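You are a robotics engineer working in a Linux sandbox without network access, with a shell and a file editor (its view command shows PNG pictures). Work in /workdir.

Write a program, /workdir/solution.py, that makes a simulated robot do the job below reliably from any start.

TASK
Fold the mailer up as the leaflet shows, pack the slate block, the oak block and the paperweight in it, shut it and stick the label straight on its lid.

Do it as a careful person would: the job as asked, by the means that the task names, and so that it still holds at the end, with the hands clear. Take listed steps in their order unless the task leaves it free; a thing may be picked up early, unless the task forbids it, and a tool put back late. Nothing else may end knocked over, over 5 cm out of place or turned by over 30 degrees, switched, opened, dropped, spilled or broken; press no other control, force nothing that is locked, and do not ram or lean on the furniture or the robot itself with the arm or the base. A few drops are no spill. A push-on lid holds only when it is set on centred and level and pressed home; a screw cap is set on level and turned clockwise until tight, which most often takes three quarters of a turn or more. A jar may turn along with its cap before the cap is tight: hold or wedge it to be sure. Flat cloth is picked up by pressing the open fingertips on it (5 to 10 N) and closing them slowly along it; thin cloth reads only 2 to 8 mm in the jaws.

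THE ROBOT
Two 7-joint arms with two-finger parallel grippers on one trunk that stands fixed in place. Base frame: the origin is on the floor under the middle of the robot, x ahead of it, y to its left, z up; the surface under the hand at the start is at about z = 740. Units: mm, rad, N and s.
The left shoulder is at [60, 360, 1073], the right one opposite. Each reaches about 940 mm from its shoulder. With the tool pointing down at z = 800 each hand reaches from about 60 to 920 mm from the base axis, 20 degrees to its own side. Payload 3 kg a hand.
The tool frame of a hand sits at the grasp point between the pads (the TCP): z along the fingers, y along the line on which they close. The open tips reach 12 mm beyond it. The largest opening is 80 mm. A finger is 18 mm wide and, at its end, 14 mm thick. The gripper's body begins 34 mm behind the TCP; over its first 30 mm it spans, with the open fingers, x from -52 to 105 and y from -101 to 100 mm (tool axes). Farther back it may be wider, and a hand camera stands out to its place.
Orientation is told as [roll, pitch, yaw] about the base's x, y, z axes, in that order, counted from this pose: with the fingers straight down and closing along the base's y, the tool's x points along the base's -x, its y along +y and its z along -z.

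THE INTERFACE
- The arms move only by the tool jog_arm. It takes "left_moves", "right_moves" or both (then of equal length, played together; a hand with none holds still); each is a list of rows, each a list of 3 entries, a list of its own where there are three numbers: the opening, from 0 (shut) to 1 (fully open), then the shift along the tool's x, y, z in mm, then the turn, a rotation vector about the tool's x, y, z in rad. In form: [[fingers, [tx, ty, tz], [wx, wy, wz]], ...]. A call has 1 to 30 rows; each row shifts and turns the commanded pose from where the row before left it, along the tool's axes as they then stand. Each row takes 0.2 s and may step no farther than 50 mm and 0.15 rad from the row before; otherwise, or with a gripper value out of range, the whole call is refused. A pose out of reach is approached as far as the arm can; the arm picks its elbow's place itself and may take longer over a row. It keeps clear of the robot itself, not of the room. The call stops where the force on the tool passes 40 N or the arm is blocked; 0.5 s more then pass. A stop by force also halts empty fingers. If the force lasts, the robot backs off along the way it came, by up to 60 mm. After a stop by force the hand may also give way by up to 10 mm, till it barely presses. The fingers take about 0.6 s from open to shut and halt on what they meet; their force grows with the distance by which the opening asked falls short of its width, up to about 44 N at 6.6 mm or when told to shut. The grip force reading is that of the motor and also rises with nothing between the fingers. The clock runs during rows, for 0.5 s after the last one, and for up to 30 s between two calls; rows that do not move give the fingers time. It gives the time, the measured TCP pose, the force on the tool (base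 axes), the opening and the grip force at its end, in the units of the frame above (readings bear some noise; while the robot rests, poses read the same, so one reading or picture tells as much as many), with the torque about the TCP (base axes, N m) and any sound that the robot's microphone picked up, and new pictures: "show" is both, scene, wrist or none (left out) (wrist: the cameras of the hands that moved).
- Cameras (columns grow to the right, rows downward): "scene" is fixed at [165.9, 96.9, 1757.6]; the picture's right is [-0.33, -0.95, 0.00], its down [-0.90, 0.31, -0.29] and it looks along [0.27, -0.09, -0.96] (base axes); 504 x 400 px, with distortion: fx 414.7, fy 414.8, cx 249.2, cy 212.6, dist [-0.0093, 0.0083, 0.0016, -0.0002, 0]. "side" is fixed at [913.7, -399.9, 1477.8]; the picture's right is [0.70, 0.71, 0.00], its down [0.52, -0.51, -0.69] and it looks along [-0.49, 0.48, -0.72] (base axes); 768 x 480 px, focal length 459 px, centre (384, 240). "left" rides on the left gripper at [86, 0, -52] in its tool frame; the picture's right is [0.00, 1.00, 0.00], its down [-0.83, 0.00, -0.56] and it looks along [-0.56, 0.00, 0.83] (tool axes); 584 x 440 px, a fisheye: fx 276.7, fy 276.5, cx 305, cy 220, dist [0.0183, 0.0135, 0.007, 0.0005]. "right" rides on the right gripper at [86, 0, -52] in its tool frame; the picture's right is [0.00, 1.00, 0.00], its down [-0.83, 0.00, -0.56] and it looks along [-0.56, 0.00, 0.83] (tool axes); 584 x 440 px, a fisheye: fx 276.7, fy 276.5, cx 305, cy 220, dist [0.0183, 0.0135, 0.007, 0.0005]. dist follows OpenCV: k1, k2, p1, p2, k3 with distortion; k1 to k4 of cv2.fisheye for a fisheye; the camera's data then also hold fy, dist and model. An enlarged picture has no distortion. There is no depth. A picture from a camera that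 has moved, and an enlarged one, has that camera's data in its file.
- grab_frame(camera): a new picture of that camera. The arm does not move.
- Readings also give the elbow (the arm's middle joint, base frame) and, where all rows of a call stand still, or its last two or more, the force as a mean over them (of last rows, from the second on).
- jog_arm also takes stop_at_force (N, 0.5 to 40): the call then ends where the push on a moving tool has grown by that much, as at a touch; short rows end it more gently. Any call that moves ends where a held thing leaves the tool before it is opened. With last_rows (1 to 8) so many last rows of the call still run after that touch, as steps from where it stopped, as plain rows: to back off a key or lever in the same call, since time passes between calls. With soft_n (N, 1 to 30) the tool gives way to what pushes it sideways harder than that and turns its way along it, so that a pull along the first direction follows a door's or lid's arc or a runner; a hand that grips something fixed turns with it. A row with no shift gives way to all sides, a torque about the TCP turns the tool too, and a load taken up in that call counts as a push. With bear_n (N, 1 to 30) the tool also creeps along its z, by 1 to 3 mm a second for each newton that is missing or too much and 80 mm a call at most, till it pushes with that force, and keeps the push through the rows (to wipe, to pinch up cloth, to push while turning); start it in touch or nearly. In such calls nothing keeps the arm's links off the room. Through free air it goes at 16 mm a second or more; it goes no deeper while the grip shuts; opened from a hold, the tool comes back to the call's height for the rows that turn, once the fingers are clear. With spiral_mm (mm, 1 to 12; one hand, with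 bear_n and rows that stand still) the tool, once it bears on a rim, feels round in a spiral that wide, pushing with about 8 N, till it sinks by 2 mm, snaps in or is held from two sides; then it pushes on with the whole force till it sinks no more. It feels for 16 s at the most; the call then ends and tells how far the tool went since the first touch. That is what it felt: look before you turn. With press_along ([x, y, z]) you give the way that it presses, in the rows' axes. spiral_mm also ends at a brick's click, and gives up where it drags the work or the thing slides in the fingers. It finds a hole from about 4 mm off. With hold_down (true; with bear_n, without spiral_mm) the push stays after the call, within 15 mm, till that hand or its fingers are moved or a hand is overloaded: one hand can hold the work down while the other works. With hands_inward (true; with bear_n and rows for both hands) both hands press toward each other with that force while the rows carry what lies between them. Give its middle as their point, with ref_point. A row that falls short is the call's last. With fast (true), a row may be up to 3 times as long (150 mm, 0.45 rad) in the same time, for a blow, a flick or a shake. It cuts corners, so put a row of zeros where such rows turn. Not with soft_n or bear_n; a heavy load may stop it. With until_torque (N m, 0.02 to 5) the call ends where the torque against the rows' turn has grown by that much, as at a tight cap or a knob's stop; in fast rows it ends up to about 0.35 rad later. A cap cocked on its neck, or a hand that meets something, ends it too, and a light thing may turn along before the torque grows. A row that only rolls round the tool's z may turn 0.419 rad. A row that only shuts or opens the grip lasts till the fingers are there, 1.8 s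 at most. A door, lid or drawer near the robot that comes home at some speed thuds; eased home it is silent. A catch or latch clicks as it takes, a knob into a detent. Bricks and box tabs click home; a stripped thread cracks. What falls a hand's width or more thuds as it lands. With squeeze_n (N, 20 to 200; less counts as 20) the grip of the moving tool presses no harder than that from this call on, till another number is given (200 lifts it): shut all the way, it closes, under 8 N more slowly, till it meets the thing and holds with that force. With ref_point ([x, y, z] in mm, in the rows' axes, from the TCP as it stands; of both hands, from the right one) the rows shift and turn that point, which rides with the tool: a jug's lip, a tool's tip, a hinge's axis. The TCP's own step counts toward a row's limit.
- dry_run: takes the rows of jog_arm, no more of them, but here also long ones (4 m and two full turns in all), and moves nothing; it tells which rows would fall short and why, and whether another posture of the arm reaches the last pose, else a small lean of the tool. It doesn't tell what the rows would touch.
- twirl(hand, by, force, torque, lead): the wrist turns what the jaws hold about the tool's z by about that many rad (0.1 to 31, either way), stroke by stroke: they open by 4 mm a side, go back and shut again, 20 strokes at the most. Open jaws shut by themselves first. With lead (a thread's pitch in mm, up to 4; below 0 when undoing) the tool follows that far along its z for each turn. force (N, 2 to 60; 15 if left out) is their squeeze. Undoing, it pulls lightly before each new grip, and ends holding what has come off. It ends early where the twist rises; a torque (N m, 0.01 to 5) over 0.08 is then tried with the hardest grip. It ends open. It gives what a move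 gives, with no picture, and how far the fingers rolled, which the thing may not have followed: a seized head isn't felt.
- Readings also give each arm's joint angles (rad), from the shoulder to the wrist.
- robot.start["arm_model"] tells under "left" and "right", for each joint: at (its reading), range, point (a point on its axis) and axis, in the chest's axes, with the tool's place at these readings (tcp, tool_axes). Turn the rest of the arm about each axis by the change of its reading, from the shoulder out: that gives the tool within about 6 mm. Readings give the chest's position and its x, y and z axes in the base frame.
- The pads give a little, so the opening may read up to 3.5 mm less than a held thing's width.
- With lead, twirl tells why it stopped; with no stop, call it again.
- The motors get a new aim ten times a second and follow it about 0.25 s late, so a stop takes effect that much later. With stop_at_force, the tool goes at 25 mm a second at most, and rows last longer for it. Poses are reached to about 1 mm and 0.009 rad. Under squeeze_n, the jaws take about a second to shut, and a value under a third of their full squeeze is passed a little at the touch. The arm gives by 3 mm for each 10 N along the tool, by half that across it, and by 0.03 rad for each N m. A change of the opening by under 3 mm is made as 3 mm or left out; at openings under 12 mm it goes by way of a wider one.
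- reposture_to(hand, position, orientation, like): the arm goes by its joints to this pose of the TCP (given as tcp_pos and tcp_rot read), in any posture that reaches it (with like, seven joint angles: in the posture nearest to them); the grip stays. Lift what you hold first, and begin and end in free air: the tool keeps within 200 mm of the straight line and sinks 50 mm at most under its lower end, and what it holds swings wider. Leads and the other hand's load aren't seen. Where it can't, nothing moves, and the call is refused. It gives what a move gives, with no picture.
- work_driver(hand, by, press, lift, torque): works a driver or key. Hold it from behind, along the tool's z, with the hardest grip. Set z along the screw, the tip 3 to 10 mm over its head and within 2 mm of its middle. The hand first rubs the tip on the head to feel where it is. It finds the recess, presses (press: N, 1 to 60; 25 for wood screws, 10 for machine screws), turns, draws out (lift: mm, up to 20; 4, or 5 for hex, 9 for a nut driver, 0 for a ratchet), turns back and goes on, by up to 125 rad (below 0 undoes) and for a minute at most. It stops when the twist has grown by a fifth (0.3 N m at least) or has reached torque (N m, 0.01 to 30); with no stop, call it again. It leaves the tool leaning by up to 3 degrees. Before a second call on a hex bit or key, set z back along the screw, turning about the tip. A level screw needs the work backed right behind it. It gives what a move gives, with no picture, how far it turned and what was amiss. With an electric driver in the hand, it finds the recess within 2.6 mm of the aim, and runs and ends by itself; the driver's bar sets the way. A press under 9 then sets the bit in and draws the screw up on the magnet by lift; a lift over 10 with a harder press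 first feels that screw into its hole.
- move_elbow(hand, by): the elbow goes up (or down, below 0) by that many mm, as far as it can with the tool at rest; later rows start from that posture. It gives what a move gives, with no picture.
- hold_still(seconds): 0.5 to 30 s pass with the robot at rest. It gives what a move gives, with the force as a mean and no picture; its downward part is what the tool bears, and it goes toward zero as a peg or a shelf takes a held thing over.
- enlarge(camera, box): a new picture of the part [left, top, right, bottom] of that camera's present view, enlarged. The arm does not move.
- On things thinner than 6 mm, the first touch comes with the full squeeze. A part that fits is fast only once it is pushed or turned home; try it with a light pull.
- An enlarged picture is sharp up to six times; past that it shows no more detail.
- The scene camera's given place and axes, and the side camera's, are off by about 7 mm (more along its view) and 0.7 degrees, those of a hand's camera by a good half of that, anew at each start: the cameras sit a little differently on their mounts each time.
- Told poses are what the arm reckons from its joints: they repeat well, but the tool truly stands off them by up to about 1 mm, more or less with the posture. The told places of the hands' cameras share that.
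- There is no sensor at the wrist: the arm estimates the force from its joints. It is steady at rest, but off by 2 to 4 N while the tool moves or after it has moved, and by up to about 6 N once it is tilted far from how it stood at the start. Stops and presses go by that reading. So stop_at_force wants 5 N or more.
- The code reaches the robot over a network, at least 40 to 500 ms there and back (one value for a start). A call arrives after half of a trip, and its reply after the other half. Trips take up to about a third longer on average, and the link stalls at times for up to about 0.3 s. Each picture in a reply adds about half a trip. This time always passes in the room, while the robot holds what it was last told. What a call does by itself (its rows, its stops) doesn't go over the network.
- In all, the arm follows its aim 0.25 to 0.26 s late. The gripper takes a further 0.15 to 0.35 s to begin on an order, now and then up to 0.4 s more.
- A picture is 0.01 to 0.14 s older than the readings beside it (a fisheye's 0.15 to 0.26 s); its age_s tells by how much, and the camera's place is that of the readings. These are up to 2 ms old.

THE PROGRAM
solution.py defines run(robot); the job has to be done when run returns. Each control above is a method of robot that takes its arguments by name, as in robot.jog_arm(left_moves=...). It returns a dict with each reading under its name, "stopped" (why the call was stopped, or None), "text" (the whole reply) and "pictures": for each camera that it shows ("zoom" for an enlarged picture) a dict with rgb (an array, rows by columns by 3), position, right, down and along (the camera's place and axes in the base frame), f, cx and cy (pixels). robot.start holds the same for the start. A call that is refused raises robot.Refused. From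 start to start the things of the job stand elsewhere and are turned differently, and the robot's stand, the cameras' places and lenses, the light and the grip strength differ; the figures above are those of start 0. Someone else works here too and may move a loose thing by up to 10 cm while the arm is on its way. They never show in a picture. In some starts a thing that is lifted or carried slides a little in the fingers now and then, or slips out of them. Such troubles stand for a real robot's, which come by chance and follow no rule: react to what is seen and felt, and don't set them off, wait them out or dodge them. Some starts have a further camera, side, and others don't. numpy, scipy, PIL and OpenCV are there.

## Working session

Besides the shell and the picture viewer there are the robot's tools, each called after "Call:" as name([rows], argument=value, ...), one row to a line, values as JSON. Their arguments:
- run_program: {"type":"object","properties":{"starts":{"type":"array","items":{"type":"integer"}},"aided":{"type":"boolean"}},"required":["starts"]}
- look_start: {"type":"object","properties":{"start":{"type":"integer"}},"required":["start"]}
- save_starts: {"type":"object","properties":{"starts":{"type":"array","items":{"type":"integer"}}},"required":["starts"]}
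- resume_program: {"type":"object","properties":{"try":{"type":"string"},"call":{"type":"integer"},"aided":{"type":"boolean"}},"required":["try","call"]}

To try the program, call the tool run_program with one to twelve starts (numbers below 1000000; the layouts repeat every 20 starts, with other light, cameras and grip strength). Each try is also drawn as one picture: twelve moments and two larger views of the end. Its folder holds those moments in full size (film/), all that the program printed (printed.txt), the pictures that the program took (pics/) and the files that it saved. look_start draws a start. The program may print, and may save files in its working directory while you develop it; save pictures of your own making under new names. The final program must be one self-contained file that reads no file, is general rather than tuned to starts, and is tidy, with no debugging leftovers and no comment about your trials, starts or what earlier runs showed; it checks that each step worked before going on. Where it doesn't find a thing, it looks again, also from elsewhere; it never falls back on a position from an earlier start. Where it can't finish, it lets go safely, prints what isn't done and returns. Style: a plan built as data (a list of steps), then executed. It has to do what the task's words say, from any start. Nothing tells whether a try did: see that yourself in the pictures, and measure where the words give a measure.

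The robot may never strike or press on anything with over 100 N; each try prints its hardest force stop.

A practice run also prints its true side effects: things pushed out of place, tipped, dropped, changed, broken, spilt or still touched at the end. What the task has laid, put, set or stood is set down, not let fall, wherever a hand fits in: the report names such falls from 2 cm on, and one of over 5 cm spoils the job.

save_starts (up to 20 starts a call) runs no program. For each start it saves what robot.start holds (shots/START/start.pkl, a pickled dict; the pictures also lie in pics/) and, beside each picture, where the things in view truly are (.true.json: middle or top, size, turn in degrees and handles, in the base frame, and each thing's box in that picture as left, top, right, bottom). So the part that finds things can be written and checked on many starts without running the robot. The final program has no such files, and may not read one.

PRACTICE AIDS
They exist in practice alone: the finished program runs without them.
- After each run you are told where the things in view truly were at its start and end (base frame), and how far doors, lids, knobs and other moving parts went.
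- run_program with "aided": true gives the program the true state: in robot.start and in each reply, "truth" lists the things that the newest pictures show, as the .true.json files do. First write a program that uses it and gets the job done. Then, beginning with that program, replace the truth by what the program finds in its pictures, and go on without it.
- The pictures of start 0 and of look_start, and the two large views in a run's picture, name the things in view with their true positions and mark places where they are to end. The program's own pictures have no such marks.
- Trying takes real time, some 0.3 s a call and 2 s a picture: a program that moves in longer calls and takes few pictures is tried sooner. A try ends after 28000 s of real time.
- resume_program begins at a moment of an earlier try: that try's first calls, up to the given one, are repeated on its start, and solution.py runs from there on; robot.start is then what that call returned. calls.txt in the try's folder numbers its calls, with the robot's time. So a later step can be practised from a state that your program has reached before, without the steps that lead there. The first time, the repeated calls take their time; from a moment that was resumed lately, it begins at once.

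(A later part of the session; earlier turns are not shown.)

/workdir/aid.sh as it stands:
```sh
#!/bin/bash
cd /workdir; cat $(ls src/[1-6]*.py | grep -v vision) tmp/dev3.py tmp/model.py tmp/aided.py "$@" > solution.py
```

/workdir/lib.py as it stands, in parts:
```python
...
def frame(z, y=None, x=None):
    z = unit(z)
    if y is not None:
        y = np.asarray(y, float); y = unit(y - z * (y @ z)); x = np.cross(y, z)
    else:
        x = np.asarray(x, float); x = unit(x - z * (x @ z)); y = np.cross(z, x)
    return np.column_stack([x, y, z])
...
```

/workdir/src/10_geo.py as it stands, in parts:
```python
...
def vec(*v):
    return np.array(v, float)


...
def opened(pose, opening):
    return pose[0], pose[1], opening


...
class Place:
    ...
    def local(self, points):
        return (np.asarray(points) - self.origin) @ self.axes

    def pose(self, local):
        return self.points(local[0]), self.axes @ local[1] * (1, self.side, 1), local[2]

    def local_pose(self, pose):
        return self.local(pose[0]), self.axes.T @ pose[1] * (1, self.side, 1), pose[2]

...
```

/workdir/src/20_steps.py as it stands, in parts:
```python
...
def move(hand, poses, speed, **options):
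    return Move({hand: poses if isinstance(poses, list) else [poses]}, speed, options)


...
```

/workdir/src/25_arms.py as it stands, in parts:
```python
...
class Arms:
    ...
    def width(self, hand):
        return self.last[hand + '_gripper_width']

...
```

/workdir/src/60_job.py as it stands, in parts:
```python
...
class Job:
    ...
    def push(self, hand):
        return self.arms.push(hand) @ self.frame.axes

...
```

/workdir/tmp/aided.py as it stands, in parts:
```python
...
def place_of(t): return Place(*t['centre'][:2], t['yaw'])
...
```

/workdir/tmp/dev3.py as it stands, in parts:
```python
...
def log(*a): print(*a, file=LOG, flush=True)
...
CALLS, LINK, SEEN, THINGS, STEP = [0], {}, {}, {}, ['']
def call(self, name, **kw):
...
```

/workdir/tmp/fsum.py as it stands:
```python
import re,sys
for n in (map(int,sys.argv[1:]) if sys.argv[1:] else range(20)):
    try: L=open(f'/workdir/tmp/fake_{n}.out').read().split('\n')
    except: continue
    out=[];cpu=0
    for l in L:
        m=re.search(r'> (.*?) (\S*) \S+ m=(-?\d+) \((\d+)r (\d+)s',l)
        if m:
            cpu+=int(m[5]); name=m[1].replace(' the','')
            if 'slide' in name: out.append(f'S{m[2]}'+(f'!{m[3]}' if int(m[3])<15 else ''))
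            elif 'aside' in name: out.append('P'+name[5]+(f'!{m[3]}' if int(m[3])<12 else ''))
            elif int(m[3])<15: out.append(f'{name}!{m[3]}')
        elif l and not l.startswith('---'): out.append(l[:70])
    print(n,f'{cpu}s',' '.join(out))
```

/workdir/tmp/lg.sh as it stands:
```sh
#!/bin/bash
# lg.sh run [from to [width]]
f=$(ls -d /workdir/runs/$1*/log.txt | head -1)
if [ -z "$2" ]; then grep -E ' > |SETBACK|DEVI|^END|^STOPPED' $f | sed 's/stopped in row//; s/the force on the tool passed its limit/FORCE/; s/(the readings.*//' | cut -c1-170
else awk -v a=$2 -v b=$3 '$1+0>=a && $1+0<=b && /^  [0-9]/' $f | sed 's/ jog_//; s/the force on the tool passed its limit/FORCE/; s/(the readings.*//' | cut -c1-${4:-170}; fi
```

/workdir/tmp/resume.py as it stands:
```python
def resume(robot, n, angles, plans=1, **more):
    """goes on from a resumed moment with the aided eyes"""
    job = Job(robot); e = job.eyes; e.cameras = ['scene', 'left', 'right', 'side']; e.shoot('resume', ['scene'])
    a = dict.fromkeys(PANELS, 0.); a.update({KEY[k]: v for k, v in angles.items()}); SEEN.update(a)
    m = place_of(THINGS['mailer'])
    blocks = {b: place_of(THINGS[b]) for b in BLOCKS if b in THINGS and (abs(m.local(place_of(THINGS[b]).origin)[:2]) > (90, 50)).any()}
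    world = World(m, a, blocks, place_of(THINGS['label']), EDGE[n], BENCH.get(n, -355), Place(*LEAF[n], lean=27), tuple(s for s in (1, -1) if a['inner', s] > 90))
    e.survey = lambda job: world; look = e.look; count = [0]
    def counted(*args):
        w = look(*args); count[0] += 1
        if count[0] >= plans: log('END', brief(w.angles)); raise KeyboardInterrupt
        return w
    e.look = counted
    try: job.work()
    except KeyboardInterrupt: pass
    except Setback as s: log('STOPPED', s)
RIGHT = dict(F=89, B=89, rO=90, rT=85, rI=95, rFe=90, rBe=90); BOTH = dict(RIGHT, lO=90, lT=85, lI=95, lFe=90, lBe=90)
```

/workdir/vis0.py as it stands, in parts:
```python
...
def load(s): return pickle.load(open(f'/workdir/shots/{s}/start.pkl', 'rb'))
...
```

```bash
cd /workdir && for s in 21 36; do echo "== $s"; tmp/lg.sh 080_start$s | cut -c1-150; done; python3 tmp/fsum.py | cut -c1-200 | tail -30
```

```text
== 21
19 t=25 (612,166,177) [] > loosen the front wall  1,r,l,0 m=25 (2r 0s)
44 t=76 (612,166,177) [F=16] > raise the front wall  -1,r,l,0,1 m=25 (4r 1s)
69 t=132 (612,165,177) [F=82] > move the oak block aside ['(805,-220,0)'] r,90,140.0 m=25 (11r 3s)
88 t=168 (612,165,177) [F=82] > move the paperweight aside ['(580,-220,0)'] r,0,140.0 m=25 (5r 2s)
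108 t=200 (612,165,177) [F=82] > slide the mailer (460,-5,-90) 1,l m=23 (4r 2s)
123 t=228 (460,-5,-90) [F=82] > raise the back wall  1,l,r m=20 (1r 0s)
164 t=314 (454,-4,-91) [F=82 B=67] > slide the mailer (445,70,-90) 1,l m=25 (10r 3s)
179 t=339 (444,70,-90) [F=82 B=67] > fold the right ears in  1,l,r m=25 (3r 1s)
214 t=411 (444,70,-90) [rFe=87 F=82 rBe=87 B=67] > raise the right side  1,l,r m=21 (2r 0s)
236 t=453 (444,69,-90) [rFe=87 F=82 rO=38 rBe=87 B=67] > roll the right side in  1,l,r m=22 (1r 0s)
268 t=517 (434,70,-89) [F=89 rT=85 rI=95 B=89 L=8 rLw=-9] > fold the left ears in  -1,r,l m=25 (3r 1s)
303 t=591 (434,70,-89) [F=89 rT=85 rI=95 lFe=96 B=89 L=7 rLw=-9 lBe=96] > raise the left side  -1,r,l m=21 (2r 0s)
325 t=635 (434,70,-89) [F=89 rT=85 rI=95 lFe=96 B=89 lO=37 L=7 rLw=-9 lBe=96] > roll the left side in  -1,r,l m=23 (1r 0s)
356 t=697 (434,70,-89) [F=89 rT=85 rI=95 B=89 L=6 rLw=-9 lI=89] > slide the mailer (550,60,-90) -1,r m=25 (597r 59s)
371 t=751 (550,59,-90) [F=89 rT=85 rI=95 B=89 L=7 rLw=-9 lI=89] > pack the slate block  r,0,140.0 m=-5 (24r 5s)
   SETBACK call 378 step 8M: the jaws lost what they held
387 t=785 (550,59,-90) [F=89 rT=85 rI=95 B=89 L=7 rLw=-9 lI=89] > pack the slate block  r,180,140.0 m=-10 (17r 3s)
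408 t=825 (552,60,-90) [F=89 rT=85 rI=95 B=89 K=-3 L=6 rLw=-9 lI=90] > pack the oak block  r,180,300.0 m=2 (23r 4s)
429 t=872 (554,59,-89) [F=89 rT=85 rI=95 B=89 K=-3 L=6 rLw=-9 lI=90] > pack the paperweight  r,180,140.0 m=4 (15r 3s)
450 t=910 (555,58,-88) [F=89 rT=85 rI=95 B=89 K=-4 L=6 rLw=-9 lI=90] > crease the tuck  1,r,l m=25 (7r 2s)
475 t=964 (555,59,-88) [F=89 rT=85 rI=95 B=89 K=45 rLw=-9 lI=90] > crease the lid  -1,r m=25 (6r 2s)
492 t=1000 (557,60,-88) [F=89 rT=85 rI=95 B=89 K=42 L=35 rLw=-12 lI=86] > crease the left wing  -1,r,l m=25 (1r 1s)
514 t=1042 (551,60,-87) [F=89 rT=85 rI=95 B=89 K=45 L=24 rLw=-12 lT=95 lI=84 lLw=40] > crease the right wing  1,l,r m=25 (1r 1s)
536 t=1083 (552,59,-88) [F=89 rT=85 rI=95 B=89 K=44 L=25 rLw=39 lT=95 lI=84 lLw=35] > put the wings in  1,l,r m=25 (1r 1s)
551 t=1111 (547,60,-87) [F=89 rT=94 rI=95 B=89 K=44 L=40 rLw=88 lT=94 lI=85 lLw=88] > shut the lid  -1,r,l m=25 (1r 1s)
590 t=1182 (536,59,-85) [F=89 rI=87 B=91 K=88 L=92 rLw=88 lI=87 lLw=88] > stick the label on  1,r,l,0,45 m=14 (1r 1s)
   DEVIATES 1207.2 reposture_to left from [-1.76, -0.51, 1.7, 2.42, 2.06, 0.42, -0.18] model [0.01, 0.18, 0.64, 2.34, -1.61, 0.58, -2.61] real [-1.46,
   SETBACK call 598 step 9R: stopped (left hand): the arm was blocked (forearm on something outside); the commanded pose is now the measured one
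608 t=1218 (536,59,-85) [F=89 rI=87 B=91 K=88 L=92 rLw=88 lI=87 lLw=88] > stick the label on  -1,r,l,25,45 m=14 (60r 5s)
== 36
19 t=22 (525,28,-2) [] > move the slate block aside ['(355,-220,0)'] r,90,140.0 m=25 (4r 0s)
   DEVIATES 40.6 jog_arm right from [-0.5, 1.3, 1.34, 1.52, -1.28, 1.36, -1.8] model [-1.36, 1.3, 1.29, 2.78, -1.73, 1.21, -3.3] real [-1.44, 0.37, 1.
   SETBACK call 27 step 10M: a pose was out of reach
41 t=58 (525,28,-2) [] > move the slate block aside ['(355,-220,0)'] r,270,140.0 m=23 (5r 1s)
   DEVIATES 77.8 jog_arm right from [-0.29, 0.9, 0.87, 1.57, -0.76, 1.04, 1.18] model [-1.06, 0.63, 1.15, 2.77, -1.45, 0.58, -0.14] real [-0.68, 0.34,
60 t=87 (525,28,-2) [] > loosen the front wall  1,l,r,0 m=25 (1r 0s)
85 t=136 (524,28,-2) [F=14] > raise the front wall  1,l,r,0,1 m=25 (1r 0s)
108 t=188 (525,29,-1) [F=80] > move the oak block aside ['(630,-245,0)'] r,90,140.0 m=25 (8r 2s)
127 t=218 (525,29,-1) [F=80] > move the paperweight aside ['(380,330,0)'] l,0,140.0 m=11 (100r 14s)
   SETBACK call 128 step 1R: reposture_to was refused: it found no way there; nothing moved
132 t=218 (525,29,-1) [F=80] > move the paperweight aside ['(380,330,0)'] l,180,140.0 m=11 (69r 10s)
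   SETBACK call 133 step 1R: reposture_to was refused: it found no way there; nothing moved
137 t=218 (525,29,-1) [F=80] > move the paperweight aside ['(380,330,0)'] l,90,140.0 m=11 (100r 13s)
157 t=286 (525,29,-1) [F=80] > slide the mailer (460,-5,-90) 1,l m=25 (4r 2s)
172 t=312 (460,-5,-90) [F=80] > raise the back wall  1,l,r m=20 (1r 0s)
214 t=392 (454,-3,-91) [F=80 B=67] > move the slate block aside ['(705,-170,0)'] r,0,300.0 m=23 (26r 4s)
   DEVIATES 404.1 jog_arm right from [1.56, -0.74, -1.37, 2.86, -1.1, 0.83, -1.95] model [2.09, -0.61, -2.0, 2.77, -1.43, 0.55, -1.72] real [0.84, 0.1
234 t=429 (454,-3,-91) [F=80 B=67] > move the paperweight aside ['(355,355,0)'] l,270,140.0 m=23 (26r 4s)
254 t=461 (454,-3,-91) [F=80 B=67] > slide the mailer (445,70,-90) 1,l m=25 (10r 3s)
269 t=483 (445,70,-90) [F=80 B=67] > fold the right ears in  1,l,r m=25 (3r 1s)
304 t=549 (446,70,-90) [F=80 rFe=87 rBe=87 B=67] > raise the right side  1,l,r m=24 (2r 1s)
326 t=586 (446,70,-90) [F=80 rFe=87 rBe=87 rO=38 B=67] > roll the right side in  1,l,r m=23 (1r 0s)
361 t=650 (443,70,-90) [F=89 B=89 rI=95 rT=85] > fold the left ears in  -1,r,l m=25 (3r 1s)
396 t=720 (443,70,-90) [F=89 lFe=95 lBe=96 B=89 rI=95 rT=85] > raise the left side  -1,r,l m=18 (2r 1s)
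418 t=759 (443,69,-90) [F=89 lFe=95 lO=36 lBe=96 B=89 rI=95 rT=85] > roll the left side in  -1,r,l m=25 (1r 1s)
443 t=808 (443,69,-90) [F=89 B=89 rI=95 rT=85 lI=90] > slide the mailer (550,30,-90) -1,r m=25 (376r 51s)
458 t=859 (550,30,-90) [F=89 B=89 rI=95 rT=81 lI=90] > pack the slate block  r,180,300.0 m=17 (10r 3s)
479 t=897 (550,31,-90) [F=89 B=89 rI=95 rT=81 lI=90] > pack the oak block  r,180,140.0 m=11 (9r 2s)
500 t=934 (550,31,-90) [F=89 B=89 rI=95 rT=83 lI=90] > pack the paperweight  l,180,300.0 m=16 (8r 2s)
521 t=970 (550,30,-90) [F=89 B=89 rI=95 rT=83 lI=90] > crease the tuck  1,r,l m=25 (7r 4s)
546 t=1018 (550,30,-90) [F=89 K=46 B=89 rI=95 rT=83 lI=90] > crease the lid  1,l m=25 (6r 3s)
563 t=1051 (553,31,-90) [F=89 K=42 L=35 B=89 rI=95 lI=86] > crease the left wing  -1,r,l m=25 (1r 1s)
585 t=1088 (549,31,-90) [F=89 K=45 L=28 lLw=40 B=89 rI=95 lT=95 lI=84] > crease the right wing  1,l,r m=25 (1r 1s)
607 t=1125 (553,30,-90) [F=89 rLw=48 K=44 L=26 lLw=37 B=89 rI=95 rT=95 lT=95 lI=84] > put the wings in  1,l,r m=25 (1r 0s)
622 t=1148 (549,30,-90) [F=89 rLw=88 K=44 L=39 lLw=88 B=89 rI=95 rT=94 lT=94 lI=85] > shut the lid  -1,r,l m=25 (1r 1s)
660 t=1212 (540,32,-88) [F=89 rLw=88 K=88 L=92 lLw=89 B=89 rI=87 lI=86] > stick the label on  1,r,l,-25,45 m=14 (1r 1s)
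0 38s Ps Pp S(460,-5,-90) Pp S(445,70,-90) S(490,30,-90) pack paperweight!12 stick label on!14
1 62s Po Pp S(460,-5,-90) S(445,70,-90) S(520,60,-78) pack slate block!-5 stick label on!14
2 63s Pp S(445,70,-90) S(490,0,-90) pack oak block!-8 stick label on!14
3 46s Po Pp S(430,95,-90) Po S(505,170,-78) raise right side!14 S(490,130,-90) stick label on!14
4 70s Ps Pp S(460,-5,-90) Pp S(445,70,-90) S(490,0,-90) S(520,60,-78) pack paperweight!12 stick label on!14
5 69s Ps Po Pp S(460,45,-90) S(475,120,-78) Pp S(550,110,-90) stick label on!14
6 58s Ps S(460,-5,-90) S(445,70,-90) S(550,30,-90) pack oak block!-6 stick label on!14
7 39s Ps Pp!-30 S(525,-5,-90) S(555,70,-90) S(555,100,-90) S(525,30,-90) Stopped: found no way to pack the slate block. Not done: pack the slat
8 30s Ps Po raise right side!13 S(490,30,-90) pack slate block!11 stick label on!14
9 54s Ps Po S(370,65,-78) S(535,140,-102) fold right ears in!11 S(445,170,-78) S(550,100,-102) fold left ears in!10 pack oak block!13 pack paperweight!11 stick label on!14
10 59s raise back wall!10 S(445,70,-90) S(520,60,-78) pack oak block!-0 stick label on!14
11 77s Ps Po Pp Po Po S(430,95,-90)!13 Po S(475,170,-78) fold right ears in!14 raise right side!13 S(430,100,-90) S(520,130,-78) pack paperweight!12 stick label on!14
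12 57s Ps Po S(460,-5,-90) S(445,70,-90) S(490,30,-90) pack slate block!12 stick label on!14
13 3s Stopped: found no way to raise the back wall. Not done: raise the back
14 91s Po S(475,120,-78) S(490,50,-102) S(460,50,-102) stick label on!-41
15 67s Ps Pp S(460,-5,-90) S(445,70,-90) S(550,60,-90) pack paperweight!12 stick label on!14
16 93s Ps Po Pp!11 S(460,-5,-90) Pp S(445,70,-90) S(550,30,-90) pack oak block!12 stick label on!14
17 44s Po S(460,30,-90) S(520,60,-78) stick label on!14
18 44s Po S(475,45,-90) S(535,120,-90) S(490,80,-90) pack slate block!0 pack paperweight!-43 stick label on!14
19 38s Ps Po S(460,-5,-90) S(445,70,-90) S(460,30,-90) stick label on!14
```

```bash
cd /workdir && tmp/lg.sh 080_start23 259 282 175 | sed 's/ m\[[^ ]* [^ ]* [^ ]*\],/ /'; echo; tmp/lg.sh 080_start29 252 268 175| sed 's/ m\[[^ ]* [^ ]* [^ ]*\],/ /'; echo;  tmp/lg.sh 080_start21 238 256 175| sed 's/ m\[[^ ]* [^ ]* [^ ]*\],/ /'
```

```text
  259 1R repo t=516 [B=66 rBe=86] -78.0,0 l[1,1,0]w80 r[0,0,1]w80
  260 1R t=518 [B=66 rBe=86 F=80] -78.0,0 l[1,0,-1]w70@[-44.4,139.0,233.5] r[0,0,1]w80
  261 2M t=519 [B=66 rBe=86 F=80] -78.0,0 l[1,-1,-2]w70@[-44.7,132.6,193.8] r[0,1,1]w80
  262 3M t=521 [K=13 L=4 B=66 rBe=86 F=80] -78.0,3 l[1,-1,-3]w3@[-45.0,127.4,194.1] r[0,1,1]w80
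  263 5M t=524 [B=90 F=80 rBe=86] -78.0,0 l[0,1,-2]w3@[-44.4,47.0,209.5] r[-1,0,2]w80
  264 6R repo t=527 [B=90 F=80 rBe=86] -78.0,0 l[0,0,-3]w3 r[-1,0,-2]w80
  265 6R t=530 [rO=36 rFe=92 B=90 rBe=86] -78.0,0 l[0,1,-5]w3 r[0,-1,-2]w52@[264.0,-15.6,61.0]
  266 7M t=535 [rI=13 rT=33 rFe=92 rO=90 rBe=90 F=80] -78.0,0 l[0,-1,-4]w3 r[-1,2,-1]w52@[94.3,-16.5,110.3]
  267 8M t=537 [rI=52 rT=76 rFe=92 rO=90 rBe=90 F=80 B=90] -78.0,0 l[0,0,-3]w3 r[-1,1,-4]w52@[74.0,-16.3,54.0]
  268 9M t=540 [rI=85 rT=78 F=81 L=3 B=89] -78.0,0 l[0,0,-4]w3 r[0,-1,-2]w22@[84.3,-16.0,41.5]
  269 10C t=542 [rI=112 rT=68 F=81 L=3] -78.0,0 l[1,1,-3]w3 r[-2,-1,-2]w9@[89.9,-16.9,40.7]
  270 10C t=544 [rI=107 rT=70 F=81] -78.0,0 l[0,1,-2]w3 r[2,2,-14]w12@[89.2,-15.6,37.7]
  271 10C t=546 [rI=110 rT=70 F=81] -78.0,0 l[1,1,-2]w3 r[0,2,-10]w9@[89.6,-16.4,37.9]
  272 10C t=548 [rI=108 rT=69 F=81] -78.0,0 l[0,1,-3]w3 r[1,2,-11]w12@[89.3,-16.3,37.8]
  273 10C t=550 [rI=110 rT=70 F=81] -78.0,0 l[1,1,-3]w3 r[0,1,-10]w9@[89.4,-16.1,37.9]
  274 10C t=552 [rI=109 rT=70 F=81] -78.0,0 l[1,0,-3]w3 r[0,2,-12]w12@[89.4,-16.2,37.7]
  275 10C t=554 [rI=110 rT=70 F=81] -78.0,0 l[2,0,-3]w3 r[0,1,-10]w9@[89.4,-16.2,37.8]
  276 10C t=556 [rI=109 rT=70 F=81] -78.0,0 l[2,0,-3]w3 r[1,2,-12]w12@[89.5,-16.2,37.7]
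  277 10C t=558 [rI=110 rT=70 F=81] -78.0,0 l[1,0,-3]w3 r[-1,0,-8]w9@[89.5,-16.1,37.9]
  278 10C t=560 [rI=108 rT=69 F=81] -78.0,0 l[1,0,-3]w3 r[0,-1,-9]w12@[89.2,-16.3,37.8]
  279 10C t=562 [rI=111 rT=69 F=81] -78.0,0 l[1,0,-3]w3 r[0,2,-8]w9@[89.6,-16.2,37.9]
  280 10C t=564 [rI=108 rT=70 F=81] -78.0,0 l[1,1,-3]w3 r[0,1,-9]w12@[89.2,-16.2,37.7]
  281 10C t=566 [rI=103 rT=68 F=81] -78.0,0 l[1,1,-3]w3 r[-1,0,-2]w20@[89.0,-16.3,38.1]
  282 10C t=568 [rI=66 rT=43 rFe=88 rO=57 rBe=86 F=81] -78.0,0 l[1,2,-3]w3 r[-2,1,-1]w20@[89.1,-17.4,93.8]

  252 1R repo t=523 [B=66] -102.0,0 l[-1,0,1]w79 r[-1,-1,2]w80
  253 1R t=525 [B=66] -102.0,0 l[0,-2,1]w70@[-44.8,139.4,233.0] r[-1,-1,2]w80
  254 2M t=526 [B=66 rBe=86] -102.0,0 l[-1,0,1]w70@[-44.5,132.5,192.9] r[0,-1,2]w80
  255 3M t=528 [K=13 L=4 B=66 rBe=86] -102.0,3 l[0,-2,-1]w3@[-44.3,127.4,193.9] r[0,-1,2]w80
  256 5M t=531 [B=91 F=79 rBe=86] -102.0,0 l[0,-2,-2]w3@[-44.3,43.1,209.7] r[-1,-1,3]w80
  257 6R repo t=534 [B=91 F=79 rBe=86] -102.0,0 l[1,-2,-2]w3 r[-1,0,1]w80
  258 6R t=537 [rO=36 rFe=94 B=91 rBe=86] -102.0,0 l[1,0,-1]w3 r[0,-1,1]w52@[263.4,-19.4,61.3]
  259 7M t=542 [rI=12 rT=35 rFe=94 rO=90 rBe=90 F=79] -102.0,0 l[0,-3,-2]w3 r[0,3,1]w52@[95.3,-18.3,110.0]
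  260 8M t=545 [rI=52 rFe=94 rT=76 rO=90 rBe=90 F=80 B=90] -102.0,0 l[0,-2,-3]w3 r[-1,-2,-2]w52@[75.1,-18.8,54.1]
  261 9M t=548 [rI=90 rT=75 F=80 B=91] -102.0,0 l[0,0,-2]w3 r[-1,-2,0]w20@[85.1,-18.8,41.7]
  262 10C t=549 [rI=111 rT=69 F=80] -102.0,0 l[0,-1,-2]w3 r[-1,-2,-3]w9@[89.5,-19.2,41.4]
  263 10C t=551 [rI=109 rT=69 F=80] -102.0,0 l[1,-1,-2]w3 r[1,0,-12]w12@[89.4,-18.8,38.5]
  264 10C t=553 [rI=111 rT=69 F=81] -102.0,0 l[0,-2,-3]w3 r[1,0,-11]w9@[89.7,-19.7,38.5]
  265 10C t=555 [rI=109 rT=69 F=81] -102.0,0 l[0,-1,-2]w3 r[1,1,-13]w12@[89.4,-19.6,38.5]
  266 10C t=557 [rI=110 rT=70 F=81] -102.0,0 l[0,-1,-3]w3 r[1,0,-11]w9@[90.4,-19.4,38.6]
  267 10C t=559 [rI=109 rT=69 F=81] -102.0,0 l[0,-1,-2]w3 r[2,2,-13]w12@[89.1,-19.6,38.5]
  268 10C t=560 [rI=110 rT=70 F=81] -102.0,0 l[0,-1,-3]w3 r[0,0,-9]w9@[90.4,-19.2,38.7]

  238 1R t=459 [B=66 rBe=87 F=82] -90.0,0 l[-1,0,1]w70@[-44.8,139.1,232.8] r[1,0,-3]w80
  239 2M t=460 [B=66 rBe=87 F=82] -90.0,0 l[2,1,1]w70@[-45.1,132.7,193.8] r[1,0,-2]w80
  240 3M t=462 [K=13 L=4 B=67 rBe=87 F=81] -90.0,3 l[2,1,0]w3@[-45.2,127.6,194.1] r[1,0,-3]w80
  241 5M t=465 [B=93 F=81 rBe=88] -90.0,0 l[-2,1,0]w3@[-44.4,37.6,209.4] r[2,0,-3]w80
  242 6R repo t=468 [B=93 F=81 rBe=88] -90.0,0 l[-1,0,-1]w3 r[0,0,-2]w80
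  243 6R t=471 [rO=36 rFe=94 B=93 rBe=88] -90.0,0 l[-1,0,-1]w3 r[2,1,-3]w52@[264.1,-23.8,61.4]
  244 7M t=476 [rI=13 rT=33 rLw=-9 rO=91 rFe=97 rBe=101 L=12 F=81] -90.0,2 l[1,-2,-2]w3 r[3,2,-2]w52@[97.1,-7.8,109.6]
  245 8M t=479 [rI=48 rT=80 rO=91 rFe=97 rBe=97 F=81 rLw=-9 L=12 B=81] -90.0,0 l[1,0,-1]w3 r[1,-1,-3]w52@[76.4,-8.9,53.9]
  246 9M t=482 [rI=86 rT=80 F=81 L=12 rLw=-9 B=82] -90.0,0 l[0,2,-2]w3 r[0,-2,-2]w22@[86.5,-10.0,41.1]
  247 10C t=483 [rI=111 rT=69 L=12 F=81 rLw=-9 B=82] -90.0,0 l[0,3,-1]w3 r[2,-5,-6]w9@[90.5,-9.6,41.3]
  248 10C t=486 [rI=105 rT=74 F=81 L=12 rLw=-9 B=82] -90.0,0 l[0,5,0]w3 r[3,1,-15]w12@[90.4,-10.5,37.2]
  249 10C t=487 [rI=105 rT=75 F=81 L=12 rLw=-9] -90.0,0 l[1,4,-1]w3 r[1,0,-12]w9@[90.6,-10.3,37.1]
  250 10C t=490 [rI=101 rT=78 F=82 L=12 rLw=-9] -90.0,0 l[0,3,-1]w3 r[4,0,-13]w12@[90.1,-10.3,36.7]
  251 10C t=492 [rI=101 rT=79 F=82 L=12 rLw=-9] -90.0,0 l[0,4,-1]w3 r[2,0,-9]w9@[90.1,-10.3,36.7]
  252 10C t=494 [rI=100 rT=80 F=82 L=12 rLw=-9] -90.0,0 l[0,3,-1]w3 r[2,-1,-12]w12@[90.9,-10.0,36.8]
  253 10C t=496 [rI=100 rT=80 F=82 L=12 rLw=-9] -90.0,0 l[0,4,0]w3 r[2,-1,-8]w9@[90.9,-10.0,36.9]
  254 10C t=498 [rI=99 rT=80 F=82 L=12 rLw=-9] -90.0,0 l[0,3,-1]w3 r[3,1,-11]w12@[90.9,-10.3,36.8] NOTE heard: click
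  255 11M t=500 [rI=100 rT=79 F=88 L=9 rLw=-9] -90.0,4 l[0,2,-2]w3 r[1,0,0]w24@[91.7,-10.1,42.4]
  256 12M t=502 [rT=79 rI=100 rLw=-9 L=9 F=88] -90.0,4 l[0,2,-1]w3 r[2,-1,0]w24@[92.3,-10.5,107.7]
```

```bash
cd /workdir && cat > tmp/x1.py <<'EOF'
def run(robot):
    job = Job(robot); a = job.arms; H = 'right'; a.aim['left'] = opened(a.aim['left'], 0)
    job.frame = place_of(THINGS['mailer']); here = job.frame.local_pose(a.pose(H))
    P = lambda z, o: (vec(*here[0][:2], z), here[1], o)
    def show(tag):
        O, T, I = (SEEN.get((k, 1), 90) for k in ('outer', 'rim', 'inner')); c = lambda d: np.cos(np.radians(d)); s = lambda d: np.sin(np.radians(d))
        log(f"X {tag} t={a.last['t']} F={SEEN.get('front')} O={O} T={T} I={I} xtab={93.3+67*c(O)+6.8*c(O+T)+67*c(O+T+I):.2f} zedge={1.5+67*s(O)+6.8*s(O+T)+65.4*s(O+T+I):.2f} w={a.width(H)} g={a.last[H + '_grasp_force']} F={a.push(H)} at={job.frame.local(a.pose(H)[0])} {a.heard} {a.last.get('stopped')}")
    def do(tag, *poses, speed=2, **o): job.move({H: list(poses)}, speed, o); show(tag)
    show('start')
    z = here[0][2]
    do('light', *[P(z - .3 * i, 0) for i in range(1, 4)], squeeze_n=20)
    for i in range(6):
        z -= 2.5; do('down', P(z, 0))
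        if a.push(H)[2] < -26: break
    do('12', *[P(z - .1 * i, 12) for i in range(1, 7)])
    do('down', P(z - 2, 12))
    do('up', P(here[0][2] + 8, 14))
EOF
./aid.sh tmp/x1.py
```

```text
(no output)
```

Call:
resume_program(try="080_start23", call=271, aided=true)

```text
start 23: the program crashed; ended at 542 s after 0 calls; force stops 0; side effects: gift mailer flap is still touched; gift mailer right side is still touched; gift mailer right inner is still touched; picture: runs/081_start23/film.png
truly, at the start (base frame, mm): mailer middle [644.0, 215.0, 741.0], turned -35.0 degrees; slate block middle [705.0, -178.0, 748.0], turned -93.0 degrees; mailer inside top [646.0, 218.0, 743.0], turned -35.0 degrees; oak block middle [508.0, 22.0, 748.0], turned 2.0 degrees; paperweight middle [458.0, -54.0, 749.0], turned 125.0 degrees; label middle [565.0, 516.0, 815.0], turned -92.0 degrees; mailer left wall top middle [510.0, 309.0, 741.0], turned to -0.0 degrees (shut 90.0, open 0.0); mailer left inner wall middle [480.0, 329.0, 741.0], turned to -0.0 degrees (shut 90.0, open 0.0); mailer left outer wall middle [540.0, 288.0, 741.0], turned to -0.0 degrees (shut 90.0, open 0.0); mailer left front ear middle [504.0, 211.0, 741.0], turned to -0.0 degrees (shut 90.0, open 0.0); mailer left back ear middle [599.0, 348.0, 741.0], turned to 0.0 degrees (shut 90.0, open 0.0); mailer front wall middle [596.0, 146.0, 741.0], turned to 0.0 degrees (shut 90.0, open 0.0); mailer back wall middle [693.0, 285.0, 741.0], turned to -0.0 degrees (shut 90.0, open 0.0); mailer left lid wing middle [653.0, 414.0, 741.0], turned to 0.0 degrees (shut 90.0, open 0.0); label feeder middle [606.0, 515.0, 777.0], turned -92.0 degrees; polishing cloth middle [485.0, -404.0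, 861.0], its own corners [[386.0, -297.0, 861.0], [375.0, -491.0, 861.0], [572.0, -504.0, 862.0], [583.0, -310.0, 862.0]], 100% lying open
truly, at the end (base frame, mm): mailer middle [500.0, 169.0, 741.0], turned -78.0 degrees; slate block middle [705.0, -178.0, 748.0], turned -93.0 degrees; mailer inside top [504.0, 170.0, 743.0], turned -78.0 degrees; oak block middle [779.0, -96.0, 748.0], turned 0.0 degrees; paperweight middle [631.0, -121.0, 749.0], turned 0.0 degrees; label middle [565.0, 516.0, 815.0], turned -92.0 degrees; mailer right front ear middle [486.0, 73.0, 777.0], turned to 89.5 degrees (shut 90.0, open 0.0); mailer right inner wall middle [519.0, 84.0, 778.0], turned to 109.8 degrees (shut 90.0, open 0.0); mailer right outer wall middle [520.0, 78.0, 775.0], turned to 90.0 degrees (shut 90.0, open 0.0); mailer right wall top middle [520.0, 81.0, 810.0], turned to 70.3 degrees (shut 90.0, open 0.0); mailer tuck flap middle [544.0, 178.0, 938.0], turned to 0.3 degrees (shut 90.0, open 0.0); mailer right back ear middle [548.0, 87.0, 773.0], turned to 89.5 degrees (shut 90.0, open 0.0); mailer front wall middle [445.0, 157.0, 774.0], turned to 80.7 degrees (shut 90.0, open 0.0); mailer lid middle [548.0, 179.0, 858.0], turned to 2.1 degrees (shut 90.0, open 0.0); mailer right lid wing middle [571.0, 75.0, 858.0], turned to -1.3 degrees (shut 90.0, open 0.0); mailer left lid wing middle [525.0, 283.0, 858.0], turned to 0.2 degrees (shut 90.0, open 0.0)
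truly, parts that move: mailer left wall top turns from 90 (shut) to 0 (open) degrees: -0 at the start, -0 to 0.1 on the way, 0.1 at the end; mailer left inner wall turns from 90 (shut) to 0 (open) degrees: -0 at the start, -0 to 0.1 on the way, 0.1 at the end; mailer left outer wall turns from 90 (shut) to 0 (open) degrees: -0 at the start, -0 to 0.5 on the way, 0.3 at the end; mailer left front ear turns from 90 (shut) to 0 (open) degrees: -0 at the start, -4.5 to -0 on the way, -0.9 at the end; mailer left back ear turns from 90 (shut) to 0 (open) degrees: 0 at the start, -1.2 to 0.1 on the way, -1.1 at the end; mailer front wall turns from 90 (shut) to 0 (open) degrees: 0 at the start, 0 to 137 on the way, 80.7 at the end; mailer back wall turns from 90 (shut) to 0 (open) degrees: -0 at the start, -0.3 to 89.9 on the way, 89.9 at the end; mailer left lid wing turns from 90 (shut) to 0 (open) degrees: 0 at the start, 0 to 0.2 on the way, 0.2 at the end
Traceback (most recent call last):
  File "solution.py", line 1536, in run
    job.frame = place_of(THINGS['mailer']); here = job.frame.local_pose(a.pose(H))
                                                   ~~~~~~~~~~~~~~~~~~~~^^^^^^^^^^^
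  File "solution.py", line 93, in local_pose
    return self.local(pose[0]), self.axes.T @ pose[1] * (1, self.side, 1), pose[2]
                                                                           ~~~~^^^
IndexError: tuple index out of range
```

```bash
cd /workdir && grep '^X' runs/081_start23/log.txt; python3 - <<'EOF'
import pickle,numpy as np
s=pickle.load(open('shots/0/start.pkl','rb'))
for h in ('left','right'): print(h, np.round(s['arm_model'][h]['range'],2).tolist(), np.round(s['arm_model'][h]['point']).tolist())
EOF
grep -h -A1 DEVIATES runs/080*/log.txt | grep DEVI | cut -c12-220; cat tmp/fake3.py | head -120
```

```text
left [[-2.86, 2.86], [-1.73, 1.73], [-2.86, 2.86], [0.1, 3.04], [-2.86, 2.86], [-0.58, 3.12], [-3.65, 2.08]] [[60.0, 360.0, 0.0], [60.0, 360.0, 0.0], [-3.0, 361.0, 310.0], [78.0, 354.0, 326.0], [422.0, 326.0, 140.0], [422.0, 326.0, 140.0], [510.0, 319.0, 33.0]]
right [[-2.86, 2.86], [-1.73, 1.73], [-2.86, 2.86], [0.1, 3.04], [-2.86, 2.86], [-0.58, 3.12], [-3.65, 2.08]] [[60.0, -360.0, 0.0], [60.0, -360.0, 0.0], [15.0, -374.0, 312.0], [90.0, -342.0, 325.0], [413.0, -208.0, 145.0], [413.0, -208.0, 145.0], [494.0, -174.0, 38.0]]
 1207.2 reposture_to left from [-1.76, -0.51, 1.7, 2.42, 2.06, 0.42, -0.18] model [0.01, 0.18, 0.64, 2.34, -1.61, 0.58, -2.61] real [-1.46, 0.18, 1.41, 2.3, 0.9, 0.72, -0.32]
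 247.6 jog_arm right from [-1.17, -0.78, 2.26, 2.26, 1.02, 0.48, -1.25] model [-0.61, -1.3, 2.12, 2.41, 1.02, 0.14, -0.7] real [-0.7, -1.12, 2.08, 2.5, 0.19, 0.02, -0.07]
 166.3 jog_arm right from [-0.31, 0.63, 1.12, 1.66, -0.59, 1.24, 1.72] model [-0.79, 0.84, 1.25, 2.81, -1.58, 0.79, 0.33] real [0.32, 0.18, 0.35, 2.91, -0.81, 0.09, -0.09]
 262.5 jog_arm right from [-0.74, -1.03, 1.98, 2.43, 1.5, 0.74, -1.68] model [-0.4, -1.34, 2.2, 2.49, 1.89, 0.1, -1.5] real [-0.65, -1.0, 2.27, 2.7, 0.72, -0.31, -0.58]
 218.4 jog_arm right from [-0.47, 1.3, 1.46, 1.96, -1.36, 1.37, -2.57] model [-1.08, 1.29, 1.31, 2.83, -1.73, 1.23, -2.97] real [-0.04, 0.2, 0.56, 2.9, -0.95, 0.13, -3.25]
 227.7 jog_arm right from [-0.24, 0.12, 0.82, 2.95, -0.65, 0.13, -3.49] model [0.04, -0.95, 0.68, 2.79, 0.58, 1.23, -4.44] real [-1.46, 1.1, 2.31, 2.78, -0.74, 1.36, -3.3]
 40.6 jog_arm right from [-0.5, 1.3, 1.34, 1.52, -1.28, 1.36, -1.8] model [-1.36, 1.3, 1.29, 2.78, -1.73, 1.21, -3.3] real [-1.44, 0.37, 1.63, 2.88, -0.94, 0.46, -3.63]
 77.8 jog_arm right from [-0.29, 0.9, 0.87, 1.57, -0.76, 1.04, 1.18] model [-1.06, 0.63, 1.15, 2.77, -1.45, 0.58, -0.14] real [-0.68, 0.34, 0.84, 2.8, -1.17, 0.27, -0.29]
 404.1 jog_arm right from [1.56, -0.74, -1.37, 2.86, -1.1, 0.83, -1.95] model [2.09, -0.61, -2.0, 2.77, -1.43, 0.55, -1.72] real [0.84, 0.19, -0.24, 2.89, 0.57, 0.09, -3.11]
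"""kinematic stand-in for checks of planning: python3 tmp/fake3.py layouts..."""
import sys, glob, os
sys.path.insert(0, '/workdir'); os.chdir('/workdir/tmp')
import vis0
exec(''.join(open(f).read() for f in sorted(glob.glob('/workdir/src/[1-6]*.py')) if 'vision' not in f) + open('/workdir/tmp/dev3.py').read() + open('/workdir/tmp/model.py').read() + open('/workdir/tmp/aided.py').read())
class Fake:
    class Refused(Exception): pass
    def __init__(s, n):
        s.start = vis0.load(n); s.r = dict(s.start); s.K = {h: Linkage(s.start, h) for h in HANDS}; s.r['text'] = ''; s.r['stopped'] = None
    def put(s, h, q, p, R):
        s.r[h + '_joint angles'] = q; s.r[h + '_tcp_pos'] = p; s.r[h + '_tcp_rot'] = Rotation.from_matrix(R @ DOWN).as_euler('xyz')
    def jog_arm(s, **kw):
        s.r['stopped'] = None
        for h in HANDS:
            p, R = vec(*s.r[h + '_tcp_pos']), Rotation.from_euler('xyz', s.r[h + '_tcp_rot']).as_matrix() @ DOWN; q = vec(*s.r[h + '_joint angles'])
            for o, d, w in kw.get(h + '_moves', []):
                assert np.linalg.norm(d) <= 50 and np.linalg.norm(w) <= .15
                p = p + R @ d; R = R @ Rotation.from_rotvec(w).as_matrix(); q = s.K[h].follow(q[None], p, R)[0][0]; s.r['t'] += .2 / sum(k.endswith('moves') for k in kw)
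            s.put(h, q, p, R)
        s.r['t'] += .7; return dict(s.r)
    def reposture_to(s, hand, position, orientation, like):
        s.r['stopped'] = None; s.r['t'] += 3
        s.put(hand, vec(*like), vec(*position), Rotation.from_euler('xyz', orientation).as_matrix() @ DOWN); return dict(s.r)
    def hold_still(s, seconds): s.r['t'] += seconds; return dict(s.r)
def world_of(n):
    T = vis0.truth(n)
    return World(place_of(T['mailer']), dict.fromkeys(PANELS, 0.), {b: place_of(T[b]) for b in BLOCKS}, place_of(T['label']), EDGE[n], BENCH.get(n, -355), Place(*LEAF[n], lean=27))
class Eyes:
    def __init__(s, *a): pass
    def survey(s, job): job.world = world_of(N); job.go_to_lookouts(); return job.world
    def look(s, job, before, hoped, expected): return hoped
Arms.call = _call; LOUD[0] = True
Job.call = lambda s, f: None
Job.press = lambda s, *a: None
Job.touch = lambda s, h, p: s.move({h: [p]}, 5)
if __name__ == '__main__':
    for N in map(int, sys.argv[1:]):
        LOG = open(f'/workdir/tmp/fake_{N}.log', 'w'); print('--- layout', N); run(Fake(N))
```

```bash
cd /workdir && sed -i 's/job.frame.local_pose(a.pose(H))/job.frame.local_pose((*a.pose(H), 0))/' tmp/x1.py && ./aid.sh tmp/x1.py; sed -n '268,273p' runs/080_start23/calls.txt
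```

```text
268 540.4 s jog_arm
269 542.1 s jog_arm
270 544.1 s jog_arm
271 545.6 s jog_arm
272 548.4 s jog_arm
273 549.9 s jog_arm
```

Call:
resume_program(try="080_start23", call=271, aided=true)

```text
start 23: the program ran to its end; ended at 554 s after 8 calls; force stops 0; side effects: gift mailer flap is still touched; picture: runs/082_start23/film.png
truly, at the start (base frame, mm): mailer middle [644.0, 215.0, 741.0], turned -35.0 degrees; slate block middle [705.0, -178.0, 748.0], turned -93.0 degrees; mailer inside top [646.0, 218.0, 743.0], turned -35.0 degrees; oak block middle [508.0, 22.0, 748.0], turned 2.0 degrees; paperweight middle [458.0, -54.0, 749.0], turned 125.0 degrees; label middle [565.0, 516.0, 815.0], turned -92.0 degrees; mailer left wall top middle [510.0, 309.0, 741.0], turned to -0.0 degrees (shut 90.0, open 0.0); mailer left inner wall middle [480.0, 329.0, 741.0], turned to -0.0 degrees (shut 90.0, open 0.0); mailer left outer wall middle [540.0, 288.0, 741.0], turned to -0.0 degrees (shut 90.0, open 0.0); mailer left front ear middle [504.0, 211.0, 741.0], turned to -0.0 degrees (shut 90.0, open 0.0); mailer left back ear middle [599.0, 348.0, 741.0], turned to 0.0 degrees (shut 90.0, open 0.0); mailer front wall middle [596.0, 146.0, 741.0], turned to 0.0 degrees (shut 90.0, open 0.0); mailer back wall middle [693.0, 285.0, 741.0], turned to -0.0 degrees (shut 90.0, open 0.0); mailer left lid wing middle [653.0, 414.0, 741.0], turned to 0.0 degrees (shut 90.0, open 0.0); label feeder middle [606.0, 515.0, 777.0], turned -92.0 degrees; polishing cloth middle [485.0, -404.0, 861.0], its own corners [[386.0, -297.0, 861.0], [375.0, -491.0, 861.0], [572.0, -504.0, 862.0], [583.0, -310.0, 862.0]], 100% lying open
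truly, at the end (base frame, mm): mailer middle [501.0, 169.0, 741.0], turned -78.0 degrees; slate block middle [705.0, -178.0, 748.0], turned -93.0 degrees; mailer inside top [505.0, 170.0, 743.0], turned -78.0 degrees; oak block middle [779.0, -96.0, 748.0], turned 0.0 degrees; paperweight middle [631.0, -121.0, 749.0], turned 0.0 degrees; label middle [565.0, 516.0, 815.0], turned -92.0 degrees; mailer right front ear middle [491.0, 75.0, 774.0], turned to 89.5 degrees (shut 90.0, open 0.0); mailer right outer wall middle [521.0, 78.0, 775.0], turned to 89.6 degrees (shut 90.0, open 0.0); mailer right inner wall middle [520.0, 85.0, 777.0], turned to 96.6 degrees (shut 90.0, open 0.0); mailer right wall top middle [520.0, 81.0, 809.0], turned to 82.7 degrees (shut 90.0, open 0.0); mailer tuck flap middle [544.0, 179.0, 938.0], turned to 0.4 degrees (shut 90.0, open 0.0); mailer front wall middle [450.0, 158.0, 775.0], turned to 88.3 degrees (shut 90.0, open 0.0); mailer lid middle [548.0, 180.0, 858.0], turned to 1.6 degrees (shut 90.0, open 0.0); mailer right lid wing middle [572.0, 76.0, 858.0], turned to -1.3 degrees (shut 90.0, open 0.0); mailer left lid wing middle [525.0, 284.0, 858.0], turned to 0.1 degrees (shut 90.0, open 0.0); mailer back wall middle [551.0, 180.0, 775.0], turned to 90.9 degrees (shut 90.0, open 0.0)
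truly, parts that move: mailer left wall top turns from 90 (shut) to 0 (open) degrees: -0 at the start, -0 to -0 on the way, -0 at the end; mailer left inner wall turns from 90 (shut) to 0 (open) degrees: -0 at the start, -0 to -0 on the way, -0 at the end; mailer left outer wall turns from 90 (shut) to 0 (open) degrees: -0 at the start, -0 to -0 on the way, -0 at the end; mailer left front ear turns from 90 (shut) to 0 (open) degrees: -0 at the start, -0 to -0 on the way, -0 at the end; mailer left back ear turns from 90 (shut) to 0 (open) degrees: 0 at the start, 0 to 0 on the way, 0 at the end; mailer front wall turns from 90 (shut) to 0 (open) degrees: 0 at the start, 0 to 88.3 on the way, 88.3 at the end; mailer back wall turns from 90 (shut) to 0 (open) degrees: -0 at the start, -0 to 91 on the way, 90.9 at the end; mailer left lid wing turns from 90 (shut) to 0 (open) degrees: 0 at the start, 0 to 0.2 on the way, 0.1 at the end
```

```bash
cd /workdir && grep '^X' runs/082_start23/log.txt
```

```text
X start t=542.3 F=80.7 O=90.0 T=70.3 I=109.8 xtab=87.01 zedge=5.39 w=8.9 g=30.1 F=[ 0.2  0.7 -8.8] at=[ 90.2 -17.6  37.8]  None
X light t=543.6 F=80.8 O=90.0 T=70.4 I=109.7 xtab=87.01 zedge=5.38 w=9.2 g=18.1 F=[  0.8   2.  -10.9] at=[ 90.2 -17.6  37.7]  None
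X down t=544.6 F=80.8 O=90.0 T=70.4 I=109.7 xtab=87.01 zedge=5.38 w=9.2 g=18.3 F=[  2.9   2.5 -15.3] at=[ 90.1 -17.6  37.7]  None
X down t=545.7 F=80.9 O=90.0 T=70.4 I=109.7 xtab=87.01 zedge=5.38 w=9.2 g=18.4 F=[  4.1   4.4 -19.8] at=[ 90.1 -17.5  37.7]  None
X down t=546.8 F=80.9 O=90.0 T=70.5 I=109.6 xtab=87.01 zedge=5.37 w=9.2 g=18.8 F=[  5.6   5.8 -24. ] at=[ 90.  -17.4  37.6]  None
X down t=548.0 F=81.0 O=90.0 T=71.5 I=108.7 xtab=87.09 zedge=5.26 w=9.2 g=18.6 F=[  8.2   8.2 -31.3] at=[ 90.  -17.3  37.4]  None
X 12 t=550.4 F=81.4 O=90.2 T=78.8 I=100.5 xtab=85.81 zedge=4.40 w=12.2 g=0.0 F=[  5.7   2.6 -27.4] at=[ 89.1 -16.8  36.5]  None
X down t=551.3 F=81.7 O=90.3 T=81.1 I=98.2 xtab=85.76 zedge=4.12 w=12.2 g=0.1 F=[  6.6   3.8 -31.5] at=[ 88.8 -16.7  36.2] heard: click None
X up t=554.0 F=88.3 O=89.6 T=82.7 I=96.6 xtab=85.74 zedge=4.02 w=15.1 g=0.0 F=[-0.5  0.2 -1. ] at=[ 90.8 -18.8  41.6] heard: click None
```

```bash
cd /workdir && cat > tmp/x1.py <<'EOF'
def wait(self, seconds):
    for _ in range(3): self.arms.call('hold_still', seconds=30)
Job.wait = wait
def run(robot): resume(robot, 3, dict(F=14), 1)
EOF
./aid.sh tmp/resume.py tmp/x1.py; tmp/lg.sh 080_start23 56 66 120
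```

```text
  56 6M t=98 [F=31] m[644, 215, 741],-35.0,0 l[3,0,-21]w80 r[2,8,0]w79@[78.6,-137.7,32.9]
  57 7M t=101 [F=58] m[647, 217, 741],-33.0,0 l[0,0,-19]w80 r[5,1,1]w80@[82.0,-119.7,54.9]
  58 8M t=104 [F=126] m[648, 217, 741],-33.0,0 l[0,0,-19]w80 r[1,2,0]w80@[113.7,-44.7,56.8]
  59 9M t=106 [rFe=-3 F=137 lFe=-3] m[648, 217, 741],-33.0,0 l[0,0,-19]w80 r[4,4,-2]w80@[115.1,-33.1,50.2]
  60 10W hold t=114 [rFe=-4 F=137 lFe=-4] m[648, 217, 741],-33.0,0 l[0,0,-19]w80 r[3,3,-2]w80
  61 11M t=118 [F=81] m[648, 217, 741],-33.0,0 l[0,0,-19]w80 r[-1,-1,0]w80@[86.0,-125.9,118.8]
  62 12M t=120 [F=81] m[646, 216, 742],-33.0,0 l[1,0,1]w80@[-41.1,33.6,33.3] r[-1,-1,0]w80
  63 14R t=122 [F=81] m[646, 216, 742],-33.0,0 l[0,2,-1]w80@[-41.0,33.1,300.7] r[0,-1,1]w80
  64 14R repo t=125 [F=81] m[646, 216, 742],-33.0,0 l[0,1,0]w80 r[-1,0,0]w80
  65 15R t=127 [F=81] m[646, 216, 742],-33.0,0 l[0,2,0]w80 r[-1,0,0]w80@[88.2,-123.6,299.0]
  66 15R repo t=130 [] m[646, 216, 742],-33.0,0 l[1,0,0]w80 r[-1,-2,1]w80
```

Call:
resume_program(try="080_start23", call=45, aided=true)

```text
start 23: the program ran to its end; ended at 216 s after 28 calls; force stops 0; side effects: none; picture: runs/083_start23/film.png
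truly, at the start (base frame, mm): mailer middle [644.0, 215.0, 741.0], turned -35.0 degrees; slate block middle [705.0, -178.0, 748.0], turned -93.0 degrees; mailer inside top [646.0, 218.0, 743.0], turned -35.0 degrees; oak block middle [508.0, 22.0, 748.0], turned 2.0 degrees; paperweight middle [458.0, -54.0, 749.0], turned 125.0 degrees; label middle [565.0, 516.0, 815.0], turned -92.0 degrees; mailer left wall top middle [510.0, 309.0, 741.0], turned to -0.0 degrees (shut 90.0, open 0.0); mailer left inner wall middle [480.0, 329.0, 741.0], turned to -0.0 degrees (shut 90.0, open 0.0); mailer left outer wall middle [540.0, 288.0, 741.0], turned to -0.0 degrees (shut 90.0, open 0.0); mailer left front ear middle [504.0, 211.0, 741.0], turned to -0.0 degrees (shut 90.0, open 0.0); mailer left back ear middle [599.0, 348.0, 741.0], turned to 0.0 degrees (shut 90.0, open 0.0); mailer front wall middle [596.0, 146.0, 741.0], turned to 0.0 degrees (shut 90.0, open 0.0); mailer back wall middle [693.0, 285.0, 741.0], turned to -0.0 degrees (shut 90.0, open 0.0); mailer left lid wing middle [653.0, 414.0, 741.0], turned to 0.0 degrees (shut 90.0, open 0.0); label feeder middle [606.0, 515.0, 777.0], turned -92.0 degrees; polishing cloth middle [485.0, -404.0, 861.0], its own corners [[386.0, -297.0, 861.0], [375.0, -491.0, 861.0], [572.0, -504.0, 862.0], [583.0, -310.0, 862.0]], 100% lying open
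truly, at the end (base frame, mm): mailer middle [647.0, 218.0, 742.0], turned -32.0 degrees; slate block middle [705.0, -178.0, 748.0], turned -93.0 degrees; mailer inside top [649.0, 221.0, 743.0], turned -32.0 degrees; oak block middle [508.0, 22.0, 748.0], turned 2.0 degrees; paperweight middle [458.0, -54.0, 749.0], turned 125.0 degrees; label middle [565.0, 516.0, 815.0], turned -92.0 degrees; polishing cloth middle [485.0, -404.0, 861.0], its own corners [[386.0, -297.0, 861.0], [375.0, -491.0, 861.0], [572.0, -504.0, 862.0], [583.0, -310.0, 862.0]], 100% lying open; silver polish tin lid middle [655.0, -400.0, 879.0], turned -90.0 degrees; silver polish tin middle [655.0, -400.0, 870.0], turned -90.0 degrees; mailer left front ear middle [522.0, 229.0, 773.0], turned to -1.2 degrees (shut 90.0, open 0.0); mailer left inner wall middle [478.0, 324.0, 742.0], turned to -0.0 degrees (shut 90.0, open 0.0); battery middle [478.0, -561.0, 891.0], turned -90.0 degrees; mailer left wall top middle [508.0, 304.0, 742.0], turned to -0.0 degrees (shut 90.0, open 0.0); battery middle [533.0, -561.0, 891.0], turned -90.0 degrees; mailer left outer wall middle [540.0, 285.0, 742.0], turned to 0.1 degrees (shut 90.0, open 0.0); collet nut middle [421.0, -598.0, 877.0], turned -90.0 degrees
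truly, parts that move: mailer left wall top turns from 90 (shut) to 0 (open) degrees: -0 at the start, -0 to -0 on the way, -0 at the end; mailer left inner wall turns from 90 (shut) to 0 (open) degrees: -0 at the start, -0 to -0 on the way, -0 at the end; mailer left outer wall turns from 90 (shut) to 0 (open) degrees: -0 at the start, -0 to 0.2 on the way, 0.1 at the end; mailer left front ear turns from 90 (shut) to 0 (open) degrees: -0 at the start, -2.9 to -0 on the way, -1.2 at the end; mailer left back ear turns from 90 (shut) to 0 (open) degrees: 0 at the start, 0 to 0.1 on the way, 0.1 at the end; mailer front wall turns from 90 (shut) to 0 (open) degrees: 0 at the start, 0 to 136 on the way, 80.8 at the end; mailer back wall turns from 90 (shut) to 0 (open) degrees: -0 at the start, -0 to 0.5 on the way, 0 at the end; mailer left lid wing turns from 90 (shut) to 0 (open) degrees: 0 at the start, 0 to 0 on the way, 0 at the end
```

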